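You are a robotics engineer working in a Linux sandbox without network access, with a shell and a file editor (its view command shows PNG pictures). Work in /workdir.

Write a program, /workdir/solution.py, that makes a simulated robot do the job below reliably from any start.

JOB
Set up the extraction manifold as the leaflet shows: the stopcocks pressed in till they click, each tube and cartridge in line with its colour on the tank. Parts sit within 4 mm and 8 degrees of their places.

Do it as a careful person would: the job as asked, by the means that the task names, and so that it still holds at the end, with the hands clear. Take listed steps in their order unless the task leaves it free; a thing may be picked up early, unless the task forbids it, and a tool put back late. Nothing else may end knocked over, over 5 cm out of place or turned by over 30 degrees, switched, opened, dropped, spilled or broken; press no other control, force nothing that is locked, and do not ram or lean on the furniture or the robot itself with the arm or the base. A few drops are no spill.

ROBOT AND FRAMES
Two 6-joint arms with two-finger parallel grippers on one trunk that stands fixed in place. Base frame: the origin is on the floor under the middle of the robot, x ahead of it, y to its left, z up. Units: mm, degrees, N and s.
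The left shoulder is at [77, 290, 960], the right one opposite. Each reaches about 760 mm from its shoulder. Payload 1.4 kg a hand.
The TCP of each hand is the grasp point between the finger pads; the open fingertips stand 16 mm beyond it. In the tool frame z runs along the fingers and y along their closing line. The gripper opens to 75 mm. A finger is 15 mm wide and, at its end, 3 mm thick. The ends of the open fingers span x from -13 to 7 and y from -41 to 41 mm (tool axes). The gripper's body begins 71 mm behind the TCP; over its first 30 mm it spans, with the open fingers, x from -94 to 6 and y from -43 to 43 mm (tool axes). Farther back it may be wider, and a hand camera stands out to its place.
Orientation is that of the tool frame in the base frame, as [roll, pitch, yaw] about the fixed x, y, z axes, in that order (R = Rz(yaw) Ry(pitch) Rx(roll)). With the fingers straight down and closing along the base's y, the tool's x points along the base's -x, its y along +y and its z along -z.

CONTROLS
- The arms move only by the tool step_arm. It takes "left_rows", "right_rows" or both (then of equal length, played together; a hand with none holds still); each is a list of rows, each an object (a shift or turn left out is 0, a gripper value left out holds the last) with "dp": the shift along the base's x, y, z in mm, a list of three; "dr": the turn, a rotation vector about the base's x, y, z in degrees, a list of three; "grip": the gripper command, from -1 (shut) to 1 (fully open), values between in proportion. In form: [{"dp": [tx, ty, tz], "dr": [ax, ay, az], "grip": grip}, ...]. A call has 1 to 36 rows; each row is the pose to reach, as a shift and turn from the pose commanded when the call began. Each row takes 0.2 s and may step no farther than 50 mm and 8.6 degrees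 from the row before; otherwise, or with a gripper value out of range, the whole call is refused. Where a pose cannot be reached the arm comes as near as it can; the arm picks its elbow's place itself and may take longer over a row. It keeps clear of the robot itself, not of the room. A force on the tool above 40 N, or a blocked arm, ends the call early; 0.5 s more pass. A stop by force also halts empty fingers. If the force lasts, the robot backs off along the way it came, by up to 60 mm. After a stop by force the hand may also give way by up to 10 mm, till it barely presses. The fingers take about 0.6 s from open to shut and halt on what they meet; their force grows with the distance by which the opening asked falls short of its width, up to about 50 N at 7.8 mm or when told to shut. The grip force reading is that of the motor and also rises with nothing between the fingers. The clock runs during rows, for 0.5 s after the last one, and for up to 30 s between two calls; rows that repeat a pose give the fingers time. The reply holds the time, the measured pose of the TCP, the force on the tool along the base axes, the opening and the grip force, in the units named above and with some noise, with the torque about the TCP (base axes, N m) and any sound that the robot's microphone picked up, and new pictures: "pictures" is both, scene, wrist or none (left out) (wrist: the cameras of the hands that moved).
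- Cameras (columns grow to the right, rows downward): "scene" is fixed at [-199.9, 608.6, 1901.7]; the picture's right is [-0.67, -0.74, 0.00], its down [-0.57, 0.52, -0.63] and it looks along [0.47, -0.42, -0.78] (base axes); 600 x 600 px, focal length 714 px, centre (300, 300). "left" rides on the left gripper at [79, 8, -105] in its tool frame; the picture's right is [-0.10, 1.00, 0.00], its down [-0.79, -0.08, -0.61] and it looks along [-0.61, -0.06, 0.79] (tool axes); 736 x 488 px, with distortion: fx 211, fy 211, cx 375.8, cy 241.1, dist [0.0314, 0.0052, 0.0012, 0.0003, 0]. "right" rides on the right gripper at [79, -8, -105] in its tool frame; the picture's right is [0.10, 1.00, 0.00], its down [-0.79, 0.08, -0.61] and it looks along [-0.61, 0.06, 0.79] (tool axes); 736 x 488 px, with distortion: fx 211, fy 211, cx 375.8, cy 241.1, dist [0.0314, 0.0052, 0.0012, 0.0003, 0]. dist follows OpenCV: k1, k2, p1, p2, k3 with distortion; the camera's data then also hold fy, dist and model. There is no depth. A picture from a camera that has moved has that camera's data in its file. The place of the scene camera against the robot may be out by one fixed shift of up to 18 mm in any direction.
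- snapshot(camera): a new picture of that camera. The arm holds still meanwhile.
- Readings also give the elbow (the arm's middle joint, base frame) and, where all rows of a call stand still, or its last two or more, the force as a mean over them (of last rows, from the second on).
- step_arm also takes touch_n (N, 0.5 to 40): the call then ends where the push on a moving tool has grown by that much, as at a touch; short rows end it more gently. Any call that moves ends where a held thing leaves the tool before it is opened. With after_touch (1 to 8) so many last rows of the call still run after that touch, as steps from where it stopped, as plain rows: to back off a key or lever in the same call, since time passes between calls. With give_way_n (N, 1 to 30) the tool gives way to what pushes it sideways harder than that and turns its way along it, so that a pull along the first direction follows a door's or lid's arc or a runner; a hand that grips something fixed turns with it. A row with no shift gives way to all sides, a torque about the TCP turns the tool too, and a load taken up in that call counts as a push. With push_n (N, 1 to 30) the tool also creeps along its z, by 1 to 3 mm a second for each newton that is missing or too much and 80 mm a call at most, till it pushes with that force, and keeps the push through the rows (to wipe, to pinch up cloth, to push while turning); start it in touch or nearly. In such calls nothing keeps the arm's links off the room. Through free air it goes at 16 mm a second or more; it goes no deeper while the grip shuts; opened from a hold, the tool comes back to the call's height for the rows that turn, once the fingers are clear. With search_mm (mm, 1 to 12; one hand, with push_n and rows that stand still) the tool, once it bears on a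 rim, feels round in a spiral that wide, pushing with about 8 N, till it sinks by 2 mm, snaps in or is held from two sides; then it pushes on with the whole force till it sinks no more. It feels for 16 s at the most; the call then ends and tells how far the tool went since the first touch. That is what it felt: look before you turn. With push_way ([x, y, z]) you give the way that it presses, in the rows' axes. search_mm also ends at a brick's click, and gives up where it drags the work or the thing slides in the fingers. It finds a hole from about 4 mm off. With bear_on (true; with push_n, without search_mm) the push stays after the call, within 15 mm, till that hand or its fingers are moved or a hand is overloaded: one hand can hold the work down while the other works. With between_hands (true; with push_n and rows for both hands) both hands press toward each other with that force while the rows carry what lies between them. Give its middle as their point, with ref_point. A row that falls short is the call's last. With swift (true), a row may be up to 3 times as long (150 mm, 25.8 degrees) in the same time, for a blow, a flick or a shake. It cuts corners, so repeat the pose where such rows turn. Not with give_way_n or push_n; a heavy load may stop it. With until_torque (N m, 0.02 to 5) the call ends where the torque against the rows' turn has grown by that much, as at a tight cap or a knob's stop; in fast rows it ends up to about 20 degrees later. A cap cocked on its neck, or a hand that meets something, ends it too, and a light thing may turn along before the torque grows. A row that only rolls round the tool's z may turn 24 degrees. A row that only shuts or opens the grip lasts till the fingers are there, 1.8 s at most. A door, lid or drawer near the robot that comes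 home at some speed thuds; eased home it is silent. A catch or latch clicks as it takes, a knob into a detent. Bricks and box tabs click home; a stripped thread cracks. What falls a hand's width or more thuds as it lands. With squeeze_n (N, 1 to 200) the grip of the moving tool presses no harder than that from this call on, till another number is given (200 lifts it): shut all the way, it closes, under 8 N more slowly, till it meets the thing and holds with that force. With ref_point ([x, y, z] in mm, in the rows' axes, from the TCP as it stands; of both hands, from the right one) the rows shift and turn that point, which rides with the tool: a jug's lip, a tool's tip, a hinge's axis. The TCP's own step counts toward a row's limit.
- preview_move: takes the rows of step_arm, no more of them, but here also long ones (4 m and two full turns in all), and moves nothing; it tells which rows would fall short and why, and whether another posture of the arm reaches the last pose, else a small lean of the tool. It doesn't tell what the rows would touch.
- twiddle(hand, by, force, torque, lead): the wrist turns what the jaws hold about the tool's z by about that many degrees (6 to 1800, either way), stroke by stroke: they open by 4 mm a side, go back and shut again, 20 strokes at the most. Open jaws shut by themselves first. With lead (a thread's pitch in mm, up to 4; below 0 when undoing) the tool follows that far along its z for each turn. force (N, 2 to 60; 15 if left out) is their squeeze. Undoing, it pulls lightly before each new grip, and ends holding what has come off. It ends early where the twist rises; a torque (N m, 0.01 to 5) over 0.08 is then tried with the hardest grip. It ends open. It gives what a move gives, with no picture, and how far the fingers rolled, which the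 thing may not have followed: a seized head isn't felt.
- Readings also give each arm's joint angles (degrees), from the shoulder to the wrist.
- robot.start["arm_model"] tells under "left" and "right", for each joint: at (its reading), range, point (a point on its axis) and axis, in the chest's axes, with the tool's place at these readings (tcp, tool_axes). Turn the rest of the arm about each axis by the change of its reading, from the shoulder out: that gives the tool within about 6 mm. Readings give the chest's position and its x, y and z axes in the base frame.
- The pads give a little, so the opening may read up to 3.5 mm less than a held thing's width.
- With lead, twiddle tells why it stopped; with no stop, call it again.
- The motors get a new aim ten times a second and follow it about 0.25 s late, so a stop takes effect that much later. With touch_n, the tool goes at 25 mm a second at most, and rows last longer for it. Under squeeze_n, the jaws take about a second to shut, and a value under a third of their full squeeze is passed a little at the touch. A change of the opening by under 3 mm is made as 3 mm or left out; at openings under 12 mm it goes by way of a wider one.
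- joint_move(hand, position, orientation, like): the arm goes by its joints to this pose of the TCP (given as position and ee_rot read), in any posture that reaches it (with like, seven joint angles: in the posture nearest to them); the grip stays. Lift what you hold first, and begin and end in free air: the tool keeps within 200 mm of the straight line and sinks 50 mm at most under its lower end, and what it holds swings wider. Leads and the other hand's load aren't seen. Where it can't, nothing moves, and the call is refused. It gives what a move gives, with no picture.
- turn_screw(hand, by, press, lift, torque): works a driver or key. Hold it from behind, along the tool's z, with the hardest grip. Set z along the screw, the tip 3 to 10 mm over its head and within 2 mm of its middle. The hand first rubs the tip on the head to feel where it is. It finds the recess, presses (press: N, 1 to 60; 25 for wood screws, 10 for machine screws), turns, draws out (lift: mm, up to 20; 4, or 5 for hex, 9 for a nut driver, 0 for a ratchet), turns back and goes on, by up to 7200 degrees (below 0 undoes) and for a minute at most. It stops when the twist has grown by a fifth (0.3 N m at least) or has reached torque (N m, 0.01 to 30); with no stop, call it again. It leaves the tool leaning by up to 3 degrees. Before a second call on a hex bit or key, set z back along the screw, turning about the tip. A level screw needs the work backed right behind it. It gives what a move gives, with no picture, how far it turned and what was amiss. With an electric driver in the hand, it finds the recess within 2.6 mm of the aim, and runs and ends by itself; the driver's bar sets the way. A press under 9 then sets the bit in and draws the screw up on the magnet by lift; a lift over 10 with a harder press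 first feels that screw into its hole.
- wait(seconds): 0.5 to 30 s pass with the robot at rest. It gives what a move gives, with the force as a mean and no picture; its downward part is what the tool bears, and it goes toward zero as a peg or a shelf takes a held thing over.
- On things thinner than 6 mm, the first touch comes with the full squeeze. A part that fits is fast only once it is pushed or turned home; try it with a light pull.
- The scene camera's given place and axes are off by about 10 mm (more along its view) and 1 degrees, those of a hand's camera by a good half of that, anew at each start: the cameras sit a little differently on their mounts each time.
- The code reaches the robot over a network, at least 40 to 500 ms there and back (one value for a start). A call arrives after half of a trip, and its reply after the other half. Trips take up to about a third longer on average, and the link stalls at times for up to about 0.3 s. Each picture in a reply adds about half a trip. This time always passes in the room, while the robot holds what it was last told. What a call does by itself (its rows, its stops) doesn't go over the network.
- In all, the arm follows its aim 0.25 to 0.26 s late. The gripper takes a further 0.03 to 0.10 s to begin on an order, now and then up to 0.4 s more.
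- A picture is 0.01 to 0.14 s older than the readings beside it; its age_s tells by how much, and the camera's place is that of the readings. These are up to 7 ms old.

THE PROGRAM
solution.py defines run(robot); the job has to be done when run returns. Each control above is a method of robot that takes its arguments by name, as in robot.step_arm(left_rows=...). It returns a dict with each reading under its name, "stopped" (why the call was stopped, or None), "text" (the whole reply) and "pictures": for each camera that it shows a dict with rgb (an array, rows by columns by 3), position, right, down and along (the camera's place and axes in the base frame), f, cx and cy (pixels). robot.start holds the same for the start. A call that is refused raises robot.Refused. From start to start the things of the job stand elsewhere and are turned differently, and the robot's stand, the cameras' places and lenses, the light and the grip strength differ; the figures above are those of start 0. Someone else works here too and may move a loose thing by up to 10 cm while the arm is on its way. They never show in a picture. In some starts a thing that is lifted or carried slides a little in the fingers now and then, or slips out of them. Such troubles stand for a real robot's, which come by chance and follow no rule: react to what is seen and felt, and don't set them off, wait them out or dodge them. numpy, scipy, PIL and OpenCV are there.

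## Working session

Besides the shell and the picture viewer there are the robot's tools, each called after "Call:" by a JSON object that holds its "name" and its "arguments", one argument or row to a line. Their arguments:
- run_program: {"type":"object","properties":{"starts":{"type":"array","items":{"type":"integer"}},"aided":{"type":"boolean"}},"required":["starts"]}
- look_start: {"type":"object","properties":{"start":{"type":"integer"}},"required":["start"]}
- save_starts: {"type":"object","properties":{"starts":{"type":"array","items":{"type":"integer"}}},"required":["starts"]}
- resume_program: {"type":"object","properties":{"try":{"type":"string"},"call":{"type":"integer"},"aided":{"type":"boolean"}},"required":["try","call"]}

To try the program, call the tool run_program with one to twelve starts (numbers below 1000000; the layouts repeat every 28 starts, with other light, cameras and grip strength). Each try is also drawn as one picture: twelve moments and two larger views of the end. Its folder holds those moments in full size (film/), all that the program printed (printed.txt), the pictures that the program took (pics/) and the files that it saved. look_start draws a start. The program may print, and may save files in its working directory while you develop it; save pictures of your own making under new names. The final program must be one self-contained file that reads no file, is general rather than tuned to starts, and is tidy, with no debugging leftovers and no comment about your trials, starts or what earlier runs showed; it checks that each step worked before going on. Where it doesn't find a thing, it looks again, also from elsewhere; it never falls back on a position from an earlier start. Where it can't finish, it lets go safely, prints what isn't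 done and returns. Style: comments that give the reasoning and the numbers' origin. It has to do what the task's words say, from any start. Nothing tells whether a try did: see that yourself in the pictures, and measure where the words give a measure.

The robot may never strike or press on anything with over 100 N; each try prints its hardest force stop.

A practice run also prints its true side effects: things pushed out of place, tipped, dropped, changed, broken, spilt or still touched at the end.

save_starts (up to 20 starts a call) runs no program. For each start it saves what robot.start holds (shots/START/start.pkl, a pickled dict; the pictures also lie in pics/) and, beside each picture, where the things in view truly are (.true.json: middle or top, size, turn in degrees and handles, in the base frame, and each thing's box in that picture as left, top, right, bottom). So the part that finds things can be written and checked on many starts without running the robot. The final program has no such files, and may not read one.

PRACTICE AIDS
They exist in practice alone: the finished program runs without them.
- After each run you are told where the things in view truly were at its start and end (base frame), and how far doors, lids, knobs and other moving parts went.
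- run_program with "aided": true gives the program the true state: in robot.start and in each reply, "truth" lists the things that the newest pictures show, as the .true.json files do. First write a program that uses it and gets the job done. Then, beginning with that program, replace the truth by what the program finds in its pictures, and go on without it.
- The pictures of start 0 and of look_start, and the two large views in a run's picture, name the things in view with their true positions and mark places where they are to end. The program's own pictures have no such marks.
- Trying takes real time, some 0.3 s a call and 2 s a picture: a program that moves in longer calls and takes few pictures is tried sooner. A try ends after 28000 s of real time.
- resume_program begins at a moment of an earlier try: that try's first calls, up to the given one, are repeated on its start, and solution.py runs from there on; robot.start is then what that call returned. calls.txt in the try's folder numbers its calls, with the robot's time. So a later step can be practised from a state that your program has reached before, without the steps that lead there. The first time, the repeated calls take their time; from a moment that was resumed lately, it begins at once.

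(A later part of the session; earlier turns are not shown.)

```bash
cd /workdir; ls; wc -l src/*.py; cat mk.sh; cat src/a_head.py src/b_shape.py
```

```text
__pycache__
dev
mk.sh
pics
runs
shots
solution.py
src
start0
tmp
   91 src/a_head.py
  233 src/b_shape.py
  153 src/c_things.py
  530 src/d_world.py
  183 src/e_hand.py
  587 src/f_job.py
 1777 total
#!/bin/sh
cd /workdir; cat src/*.py > solution.py; for f in "$@"; do cat dev/$f.py >> solution.py; done; python -m py_compile solution.py && wc -l solution.py
"""Sets up the extraction manifold as its leaflet shows.

The order is the leaflet's: the rack into the tank, six tubes into the rack, the lid on, six stopcocks pressed into the
lid till they click, their handles to the front, and six cartridges on top. Each tube and cartridge goes in line with
the label of its colour.

The arms' readings are off by far more than the holes forgive, so nothing is done blind. One Kalman filter holds the
poses of all things and the errors of both arms, and learns them by fitting the things' outlines to the pictures of the
hand cameras. One hand carries a part while the other watches it from the side. Each step is checked, and what has
slipped, fallen or been moved is looked for and taken up again.

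Units are mm, degrees and N. A pose is a 4 x 4 matrix, in the base frame unless it is said to be on something.
"""
import cv2
import numpy as np
from scipy.linalg import block_diag
from scipy.ndimage import grey_dilation
from scipy.spatial import ConvexHull
from scipy.spatial.transform import Rotation

X, Y, Z = np.eye(3)
norm = np.linalg.norm


class Setback(Exception):
    """A step has gone wrong. Looking again and trying anew may mend it."""


# ---------------------------------------------------------------- poses

def pose(position=(0, 0, 0), degrees=(0, 0, 0)):
    """The matrix of a position and a rotation vector, or a stack of them."""
    shape = np.shape(degrees)
    T = np.zeros(np.broadcast_shapes(np.shape(position), shape)[:-1] + (4, 4))
    T[..., :3, :3] = Rotation.from_rotvec(np.radians(degrees).reshape(-1, 3)).as_matrix().reshape(shape + (3,))
    T[..., :3, 3], T[..., 3, 3] = position, 1
    return T


def frame(position, axes):
    """The pose whose axes are the given columns, squared up."""
    return pose(position, Rotation.from_matrix(axes).as_rotvec(degrees=True))


def turn_of(T):
    return Rotation.from_matrix(T[..., :3, :3]).as_rotvec(degrees=True)


def inverse(T):
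    return np.linalg.inv(T)


def apply(T, points):
    return np.asarray(points, float) @ np.swapaxes(T[..., :3, :3], -1, -2) + (T[:3, 3] if T.ndim == 2 else T[:, None, :3, 3])


def difference(T, start):
    """The shift and the turn, both in the base's axes, that lead from start to T."""
    return np.concatenate([T[..., :3, 3] - start[..., :3, 3], turn_of(T @ inverse(start))], -1)


def moved(T, step):
    """T after a shift and a turn about its own origin, both in the base's axes; or after each of many."""
    step = np.asarray(step, float)
    return pose(T[..., :3, 3] + step[..., :3], step[..., 3:]) @ pose(-T[..., :3, 3]) @ T


def raised(T, height):
    return pose(np.multiply.outer(height, Z)) @ T


def heading_of(v):
    return np.degrees(np.arctan2(v[..., 1], v[..., 0]))


def unit(v):
    return v / (norm(v, axis=-1, keepdims=True) + 1e-12)


def twists(position, axes):
    """What a mm along each axis and a degree about each do: columns of (speed at the origin, spin)."""
    (x, y, z), columns = position, np.zeros((6, 6))
    columns[:3, :3], columns[3:, 3:] = axes[:3, :3], np.radians(axes[:3, :3])
    columns[:3, 3:] = [[0, -z, y], [z, 0, -x], [-y, x, 0]] @ columns[3:, 3:]
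    return columns


def grid(*axes):
    return np.stack(np.meshgrid(*axes, indexing="ij"), -1).reshape(-1, len(axes))


# ---------------------------------------------------------------- shapes

# How the inside of an edge compares with what lies beyond it in a picture.
LIGHT, DARK, VIVID, ANY = range(4)
# What a spot on a thing looks like. COLOURED is any of the first three.
BLUE, GREEN, YELLOW, RED, COLOURED, WHITE, BLACK = range(7)
COLOUR_NAMES = ["blue", "green", "yellow"]


class Shape:
    """A thing as edges to measure, marks to find it by, and convex solids that hide and obstruct."""

    def __init__(self, spacing=4.1):
        self.spacing = spacing
        self.edges = np.zeros((0, 16))   # place, tangent, outward, seen face, hidden face, tone
        self.flanks = np.zeros((0, 5))   # point of an upright cylinder's axis, radius, tone
        self.marks = []                  # place, look, and 1 if the place has that look or -1 if it lacks it
        self.solids = []                 # hull, planes, whether opaque

    def mark(self, xs, ys, z, look, sign=1):
        self.marks += [(np.array([x, y, z], float), look, sign) for x in xs for y in ys]

    def edge(self, place, tangent, outward, seen, hidden, tone):
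        columns = [np.broadcast_to(v, place.shape) for v in (place, tangent, outward, seen, hidden)]
        self.edges = np.vstack([self.edges, np.column_stack(columns + [np.full(len(place), tone)])])

    def solid(self, corners, opaque=True):
        hull = ConvexHull(np.array(corners, float))
        self.solids.append((hull, np.unique(hull.equations.round(6), axis=0), opaque))

    def line(self, a, b, outward, seen, hidden, tone, trim=1.5):
        a, b = np.array(a, float), np.array(b, float)
        length = norm(b - a)
        if length > 2 * trim:
            along = np.linspace(trim, length - trim, int(length / self.spacing) + 2)
            self.edge(a + np.outer(along, unit(b - a)), unit(b - a), outward, seen, hidden, tone)

    def spokes(self, radius, axes=(X, Y)):
        angles = np.linspace(0, 2 * np.pi, max(12, int(7 * radius / self.spacing)), endpoint=False)
        return np.outer(np.cos(angles), axes[0]) + np.outer(np.sin(angles), axes[1])

    def box(self, x, y, z, tone=None, trim=6.0, opaque=True, foot=True):
        """Of a box only the outline counts: the edges between a seen and a hidden face, short of round corners.

        Without foot, the lower edges are left out: what stands on a surface meets it in its own shadow."""
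        spans = np.array([x, y, z], float)
        self.solid(grid(*spans), opaque)
        for k in range(3 if tone is not None else 0):
            i, j = (k + 1) % 3, (k + 2) % 3
            for high_i, high_j in np.ndindex(2, 2):
                ends = np.zeros((2, 3))
                ends[:, k], ends[:, i], ends[:, j] = spans[k], spans[i, high_i], spans[j, high_j]
                one, other = np.eye(3)[i] * (2 * high_i - 1), np.eye(3)[j] * (2 * high_j - 1)
                if trim < 2 or k < 2 and (foot or ends[0, 2] == z[1]):
                    self.line(*ends, one + other, one, other, tone, trim)
                    self.line(*ends, one + other, other, one, tone, trim)

    def cylinder(self, z, radius, tone=None, rims="", x=0, y=0, opaque=True):
        """An upright cylinder. Rims: t, b the outline of its top and bottom; n the top's near arc."""
        axis, out = np.array([x, y, 0.0]), self.spokes(radius)
        self.solid([axis + h * Z + radius * spoke for spoke in self.spokes(0) for h in z], opaque)
        if tone is None:
            return
        low, high = (axis + h * Z + radius * out for h in z)
        along = np.cross(Z, out)
        if "t" in rims:
            self.edge(high, along, out + Z, Z, out, tone)
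        if "n" in rims:
            self.edge(high, along, Z, out, -out, tone)
        if "b" in rims:
            self.edge(low, along, -Z, out, -out, tone)
        heights = np.linspace(z[0] + 1.5, z[1] - 1.5, int((z[1] - z[0]) / self.spacing * 1.5) + 1)
        self.flanks = np.vstack([self.flanks, [(x, y, h, radius, tone) for h in heights]])

    def disc(self, centre, radius, tone, axes=(X, Y)):
        out, face = self.spokes(radius, axes), np.cross(*axes)
        self.edge(np.array(centre) + radius * out, np.cross(face, out), out, face, -face, tone)

    def outline(self, eye):
        """The edge points that face the eye, as rows of place, tangent, outward direction and tone."""
        sight = unit(eye - self.edges[:, :3])
        seen, hidden = self.edges[:, 9:12], self.edges[:, 12:15]
        # A flat figure that is seen at under 12 degrees is too thin to tell its two sides apart.
        facing = ((seen * sight).sum(1) > -0.2 * (seen * hidden).sum(1)) & ((hidden * sight).sum(1) < 0)
        rows = [self.edges[facing][:, np.r_[:9, 15]]]
        axis, radius, tone = np.split(self.flanks, [3, 4], axis=1)
        level = (eye - axis) * (1, 1, 0)
        near = np.minimum(radius / (norm(level, axis=1, keepdims=True) + 1e-9), 0.99)
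        for sign in (1, -1):
            side = near * unit(level) + sign * np.sqrt(1 - near ** 2) * np.cross(Z, unit(level))
            rows.append(np.hstack([axis + radius * side, np.broadcast_to(Z, side.shape), side, tone]))
        return np.vstack(rows)

    def hides(self, eye, points, margins):
        """Which points lie behind a solid, seen from the eye, with the solids grown by each point's margin."""
        hidden = np.zeros(len(points), bool)
        rays = (points - eye).T
        for _, planes, opaque in self.solids:
            if opaque:
                rate = planes[:, :3] @ rays + 1e-9
                cross = (margins - (planes[:, :3] @ eye + planes[:, 3])[:, None]) / rate
                hidden |= np.where(rate < 0, cross, 0).max(0) < np.where(rate > 0, cross, 1).min(0).clip(max=1)
        return hidden

    def corners(self):
        return np.vstack([hull.points for hull, _, _ in self.solids])

    def skin(self, spacing):
        """Points all over the solids, about that far apart."""
        points = []
        for hull, _, _ in self.solids:
            for corners in hull.points[hull.simplices]:
                n = int(norm(corners - np.roll(corners, 1, 0), axis=1).max() / spacing) + 1
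                points += [np.array([i, j, n - i - j]) / n @ corners for i in range(n + 1) for j in range(n + 1 - i)]
        points = np.array(points)
        return points[np.unique((points / spacing * (1.3, 4, 1.3)).round(), axis=0, return_index=True)[1]]

    def patches(self, count, random):
        """That many equal patches of its outside: their places, their normals, and which solid each is on."""
        hulls = [hull for hull, _, _ in self.solids]
        corners = np.vstack([hull.points[hull.simplices] for hull in hulls])
        normals = np.vstack([hull.equations[:, :3] for hull in hulls])
        owners = np.repeat(np.arange(len(hulls)), [len(hull.simplices) for hull in hulls])
        areas = norm(np.cross(corners[:, 1] - corners[:, 0], corners[:, 2] - corners[:, 0]), axis=1).cumsum()
        faces = np.searchsorted(areas, (np.arange(count) + 0.5) / count * areas[-1])
        places = np.einsum("nk,nki->ni", random.dirichlet(np.ones(3), count), corners[faces])
        outside = self.distance(places + 0.05 * normals[faces], 1) > 0
        return places[outside], normals[faces][outside], owners[faces][outside]

    def distance(self, points, enough):
        """How far each point is outside the solids, or at least `enough`."""
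        nearest = np.full(len(points), float(enough))
        for hull, planes, _ in self.solids:
            near = ((points > hull.min_bound - enough) & (points < hull.max_bound + enough)).all(1)
            to_faces = (points[near] @ planes[:, :3].T + planes[:, 3]).max(1)
            nearest[near] = np.minimum(nearest[near], to_faces)
        return nearest


def clearance(poses, points, obstacles, enough):
    """For each pose of a body, how near these points of it come to the table or an obstacle; `enough` at the most."""
    places = apply(poses, points).reshape(-1, 3)
    nearest = np.minimum(places[:, 2] - TABLE, enough)
    for shape, T in obstacles:
        corners = apply(T, shape.corners())
        near = ((places > corners.min(0) - enough) & (places < corners.max(0) + enough)).all(1)
        nearest[near] = np.minimum(nearest[near], shape.distance(apply(inverse(T), places[near]), enough))
    return nearest.reshape(len(poses), len(points)).min(1)


# ---------------------------------------------------------------- pictures

class Picture:
    GREY = np.array([125, 130, 131], np.float32)    # the table's colour in a picture in which white has no cast

    def __init__(self, data):
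        self.rgb = np.array(data["rgb"], np.float32)
        self.size = np.array(self.rgb.shape[1::-1])
        self.focus = np.array([data["f"], data.get("fy", data["f"])])
        self.middle = np.array([data["cx"], data["cy"]])
        self.distortion = data.get("dist", np.zeros(5))
        self.looks = None

    def pixels(self, points):
        """Pixels of points in the camera's frame, by OpenCV's lens model."""
        depth = np.maximum(points[..., 2], 1.0)
        x, y = points[..., 0] / depth, points[..., 1] / depth
        k1, k2, p1, p2, k3 = self.distortion
        r = x * x + y * y
        gain = 1 + r * (k1 + r * (k2 + r * k3))
        bent = np.stack([x * gain + 2 * p1 * x * y + p2 * (r + 2 * x * x),
                         y * gain + 2 * p2 * x * y + p1 * (r + 2 * y * y)], -1)
        return np.clip(bent * self.focus + self.middle, -1e4, 1e4)

    def shows(self, pixels, margin=6):
        return ((pixels > margin) & (pixels < self.size - 1 - margin)).all(-1)

    def sample(self, pixels):
        """Colours at an array of rows by columns of pixels."""
        return cv2.remap(self.rgb, pixels.astype(np.float32), None, cv2.INTER_CUBIC, borderMode=cv2.BORDER_REPLICATE)

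    def classify(self, grey):
        """Evens out exposure and cast by the table's grey, and notes how much each pixel has each look, from 0 to 1."""
        self.rgb *= self.GREY / grey
        red, green, blue = np.moveaxis(self.rgb / self.GREY, 2, 0)
        high, low = np.maximum(np.maximum(red, green), blue), np.minimum(np.minimum(red, green), blue)
        leads = [blue - np.maximum(red, green), green - np.maximum(red, blue),
                 np.minimum(red, green) - blue - 1.2 * np.abs(red - green) + 0.3 * np.maximum(red - green, 0),
                 red - 1.3 * np.maximum(green, blue)]
        hues = [np.clip((lead / (high + 0.15) - 0.1) / 0.12, 0, 1) for lead in leads]
        # White parts are about twice as bright as the table, the black ones half as bright.
        self.looks = np.array(hues + [np.maximum.reduce(hues[:3]), np.clip((low - 1.25) / 0.3, 0, 1),
                                      np.clip((0.8 - high) / 0.2, 0, 1)], np.float32)

    def trace(self, pixels, normals, tones, reach):
        """Walks along each normal in half pixels. Returns the steps and, at each, the picture's slope, the contrast
        of an edge of the wanted tone (0 for none), and whether the inside is the lighter side."""
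        steps = np.arange(-reach - 3, reach + 3.1, 0.5)
        line = pixels[:, None] + steps[:, None] * normals[:, None]
        beside = normals[:, None, ::-1] * (1, -1)
        profile = sum(self.sample(line + k * beside) for k in (-1, 0, 1)) / 3
        slope = norm(profile[:, 4:-2] - profile[:, 2:-4], axis=2)
        inside, outside = profile[:, :-6], profile[:, 6:]
        lighter = inside.mean(2) - outside.mean(2)
        # Saturation, damped in the dark. Burnt-out white would take on a tint from the evening out.
        richer = np.subtract(*(250 * np.ptp(side.clip(max=220), axis=2) / (side.max(2) + 80) for side in (inside, outside)))
        contrast = np.choose(tones[:, None], [lighter, -lighter, np.where(richer > 17, richer, 0), np.abs(lighter)])
        peak = np.zeros(slope.shape, bool)
        peak[:, 1:-1] = (slope[:, 1:-1] > slope[:, :-2]) & (slope[:, 1:-1] >= slope[:, 2:])
        # A step of 10 grey levels stands clear of the grain; one of 60 is as good as any.
        return steps[3:-3], slope, peak * (contrast > 10) * np.minimum(contrast, 60), np.sign(lighter)

    def find_edges(self, pixels, normals, tones, spread):
        """For each expected edge point: how far along its normal the picture has it (NaN for nowhere), and
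        whether it is lighter inside. Spread is how far off the expectation may be, in pixels."""
        steps, slope, contrast, lighter = self.trace(pixels, normals, tones, min(2.5 * spread.max(), 40))
        score = contrast * np.exp(-0.5 * (steps / spread[:, None]) ** 2)
        rows, best = np.arange(len(pixels)), np.clip(score.argmax(1), 1, len(steps) - 2)
        before, at, after = (slope[rows, best + k] for k in (-1, 0, 1))
        offset = steps[best] + 0.25 * (before - after) / np.minimum(before - 2 * at + after, -1e-6)
        found = (score[rows, best] > 0) & (np.abs(steps[best]) < 2.5 * spread)
        return np.where(found, offset, np.nan), lighter[rows, best]

    def support(self, pixels, normals, tones, shifts):
        """For each row of shifts along the normals, how well the edge points would then lie on the picture's edges.

        An edge counts for more where it is the only one far and wide, as the borders of a coloured band are."""
        steps, _, contrast, _ = self.trace(pixels, normals, tones, 40)
        near = grey_dilation(np.minimum(contrast / 40, 1), structure=-(np.arange(-5, 6)[None] / 5) ** 2)
        evidence = np.log1p(near / (0.1 + near.mean(1, keepdims=True)))
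        columns = np.clip(2 * (shifts - steps[0]) + 0.5, 0, len(steps) - 1).astype(int)
        return evidence[np.arange(len(pixels)), columns].sum(1)
```

```bash
cd /workdir; cat src/c_things.py
```

```text
# ---------------------------------------------------------------- the things of the job
# All sizes were measured on the parts. Each thing's origin is under its middle; as the robot sees it, its x points
# to the right and its y away. Only the make of the things is known here; where they are is found in the pictures.

TABLE = 740.0                               # the bench's nominal height; the arms' bases are measured against it
PORTS = np.array([-94, -64, -34, 34, 64, 94.0])   # labels, rack holes and lid ports, along x
SLOTS = np.arange(-100, 101, 40.0)          # the places on the two boards
MAT = 8.0                                   # a board's thickness
LABEL_Y, LABEL_Z = -42.5, 62.7
TANK_FLOOR, TANK_RIM = 8.0, 125.0
RACK_FLOOR, RACK_TOP = 6.2, 62.0
LID_SEAT, LID_UNDERSIDE, PORT_TOP = 97.0, 29.5, 46.6
COCK_ROW, COCK_FOOT, COCK_TIP, COCK_TOP = -65.0, 4.0, 8.0, 32.0
CARTRIDGE_TIP = 8.0


def tank_shape():
    """Glass gives no sure edges, so the tank is measured by its six labels and its gauge."""
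    shape = Shape()
    for x in PORTS:
        corners = np.array([x, LABEL_Y, LABEL_Z]) + np.array([(-1, 0, -1), (1, 0, -1), (1, 0, 1), (-1, 0, 1)]) * (11.4, 0, 10.45)
        for k, outward in enumerate((-Z, X, Z, -X)):
            shape.line(corners[k], corners[(k + 1) % 4], outward, -Y, Y, VIVID, 3)
        shape.box((x - 11.4, x + 11.4), (LABEL_Y, -41.5), (40, 73.1))
    shape.disc((0, -67.9, 27), 18.3, LIGHT, (X, Z))
    shape.solid([(0, y, 27) + 20 * spoke for spoke in shape.spokes(0, (X, Z)) for y in (-67.9, -42)])
    shape.box((118, 141), (-6, 6), (46, 58))
    for side in (-1, 1):
        shape.box((-118, 118), sorted((36 * side, 42 * side)), (0, TANK_RIM), opaque=False)
        shape.box(sorted((112 * side, 118 * side)), (-42, 42), (0, TANK_RIM), opaque=False)
    shape.mark(PORTS, [LABEL_Y], LABEL_Z, COLOURED)
    shape.mark([-124, 0, 124], [LABEL_Y], LABEL_Z, COLOURED, -1)
    shape.mark([-64, 64], [LABEL_Y], LABEL_Z + 24, COLOURED, -1)
    shape.mark([0], [-55], 47, BLACK)
    return shape


def rack_shape():
    shape = Shape()
    shape.box((-107.9, 107.9), (-21, 21), (RACK_TOP - 3, RACK_TOP), LIGHT, 7)
    shape.box((-107.9, 107.9), (-21, 21), (22, 26))
    shape.box((-108.1, 108.1), (-30.1, 30.1), (1.4, 6.4), LIGHT, 7)
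    shape.cylinder((RACK_TOP, 108.5), 6.9, ANY, "tb")
    for x in PORTS:
        shape.disc((x, 0, RACK_TOP), 8.65, DARK)
    shape.mark([-100, -79, -49, -20, 20, 49, 79, 100], [-15, 15], RACK_TOP, WHITE)
    shape.mark([-100, -60, -20, 20, 60, 100], [31], RACK_TOP, WHITE, -1)
    shape.mark([-122, 122], [0, 15], RACK_TOP, WHITE, -1)
    shape.mark([0], [0], 85, WHITE, -1)
    return shape


def lid_shape():
    shape = Shape()
    shape.box((-133.3, 133.3), (-45.4, 45.4), (LID_UNDERSIDE, 38), LIGHT, 4)
    shape.cylinder((38, 63.5), 11.9, DARK, "tb")
    for x in PORTS:
        shape.cylinder((38, PORT_TOP), 6, DARK, "tb", x)
        shape.disc((x, 0, PORT_TOP), 2.6, DARK)
    for x, y in grid((-126, 126), (-30, 30)):
        shape.cylinder((0, LID_UNDERSIDE), 3, x=x, y=y)
    shape.mark([-124, -62, 0, 62, 124], [-37, 37], 38, WHITE)
    shape.mark([-124, -62, 0, 62, 124], [-60, 54], 38, WHITE, -1)
    shape.mark([-146, 146], [-30, 30], 38, WHITE, -1)
    shape.mark([-6, 0, 6], [0], 55, WHITE, -1)
    return shape


def tube_board_shape():
    shape = Shape(6.1)
    shape.box((-138.9, 138.9), (-179.3, 28.8), (0, MAT), VIVID, foot=False)
    shape.box((-120.3, 120.3), (-17.3, 17.3), (MAT, MAT + 39.9), LIGHT, foot=False)
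    shape.mark([-114, -40, 40, 114], [-11], MAT + 40, WHITE)
    shape.mark([-120, -80, -40, 0, 40, 80, 120], [0], MAT + 80, COLOURED, -1)
    return shape


def cartridge_board_shape():
    shape = Shape(6.1)
    shape.box((-123.9, 123.9), (-84.7, 153.3), (0, MAT), VIVID, foot=False)
    shape.box((-118.2, 118.2), (-16, 16), (MAT, MAT + 36.1), LIGHT, foot=False)
    shape.box((-116, 116), (COCK_ROW - 11, COCK_ROW + 11), (MAT, MAT + 12.6), LIGHT, foot=False)
    shape.mark([-112, -40, 40, 112], [-10], MAT + 36, WHITE)
    shape.mark([-112, -40, 40, 112], [COCK_ROW], MAT + 12.6, WHITE)
    shape.mark([-120, -80, -40, 0, 40, 80, 120], [0], MAT + 55, COLOURED, -1)
    return shape


def tube_shape():
    shape = Shape()
    shape.cylinder((64.3, 96.5), 8.1, VIVID, "nb")
    shape.cylinder((0, 100), 8)
    shape.mark([0], [0], 76, COLOURED)
    return shape


def stopcock_shape():
    shape = Shape(3.1)
    shape.box((-1.4, 1.4), (-13.8, -8.1), (9.9, 22.9), VIVID, 1)
    shape.cylinder((COCK_TIP, COCK_TOP), 6.2, LIGHT, "t")
    shape.cylinder((0, COCK_TIP), 2.1, ANY)
    shape.disc((0, 0, COCK_TOP), 2.45, DARK)
    shape.mark([0], [-11], 17, RED)
    return shape


def cartridge_shape():
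    shape = Shape()
    shape.cylinder((39.2, 69.5), 7.9, VIVID, "nb")
    shape.cylinder((73, 75), 9.8)
    shape.disc((0, 0, 75), 9.8, LIGHT)
    shape.cylinder((CARTRIDGE_TIP, 24), 7.7, ANY)
    shape.cylinder((24, 39.2), 7.7)
    shape.cylinder((0, CARTRIDGE_TIP), 2.1, ANY)
    shape.mark([0], [0], 49, COLOURED)
    return shape


# The outline of a finger as its own camera sees it, from the outer side round the tip to the pad's far edge,
# in tool axes with y counted outward from the pad.
FINGER_OUTLINE = np.array([(7, 19.6, -45.1), (6.9, 13.4, -30.1), (6.3, 6.75, -12.5), (6.45, 3.5, 5.1), (5.85, 2.05, 15.4),
                           (4.6, -0.1, 15.5), (-5.3, -0.75, 13.4), (-27.1, 0, -11.4), (-49.15, 1.5, -36.8)])
FINGERTIP = np.array([(6.5, 0, 16), (-8, 0, 16), (6.5, 0, 11), (-11, 0, 11)])     # the corners of its last 5 mm
OPEN = 75.0


def finger_shape(width):
    shape = Shape()
    sections = [[(x, y, z) for x in (6.5, far) for y in (0, thickness)]
                for z, far, thickness in ((16, -8, 3), (5, -14, 3.6), (-12, -28, 6.8), (-62, -75, 26))]
    for side in (1, -1):
        for upper, lower in zip(sections, sections[1:]):
            shape.solid((np.array(upper + lower) + width / 2 * Y) * (1, side, 1))
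        outline = (FINGER_OUTLINE + width / 2 * Y) * (1, side, 1)
        # The outline was measured on the open hand and holds for that alone.
        for a, b, outward in zip(outline, outline[1:], [Y] * 4 + [Z, Z - 2 * Y, -Y, -Y] if width > OPEN - 1 else []):
            shape.line(a, b, outward * (1, side, 1), X, -X, DARK, 1)
    return shape


def gripper_shape():
    """The gripper behind its fingers: the body, the wrist, and the camera on its stick."""
    shape = Shape()
    shape.box((-94, 10), (-50, 50), (-90, -60))
    shape.cylinder((-210, -90), 32, x=-44)
    # The robot keeps its own parts apart as if they were stouter; and far from the TCP, a degree's error is 2 mm.
    shape.box((-99, -60), (-54, 54), (-100, -56), opaque=False)
    shape.cylinder((-260, -110), 46, x=-44, opaque=False)
    shape.box((66, 102), (-24, 24), (-140, -103), opaque=False)
    shape.box((-15, 66), (-12, 12), (-160, -122), opaque=False)
    return shape
```

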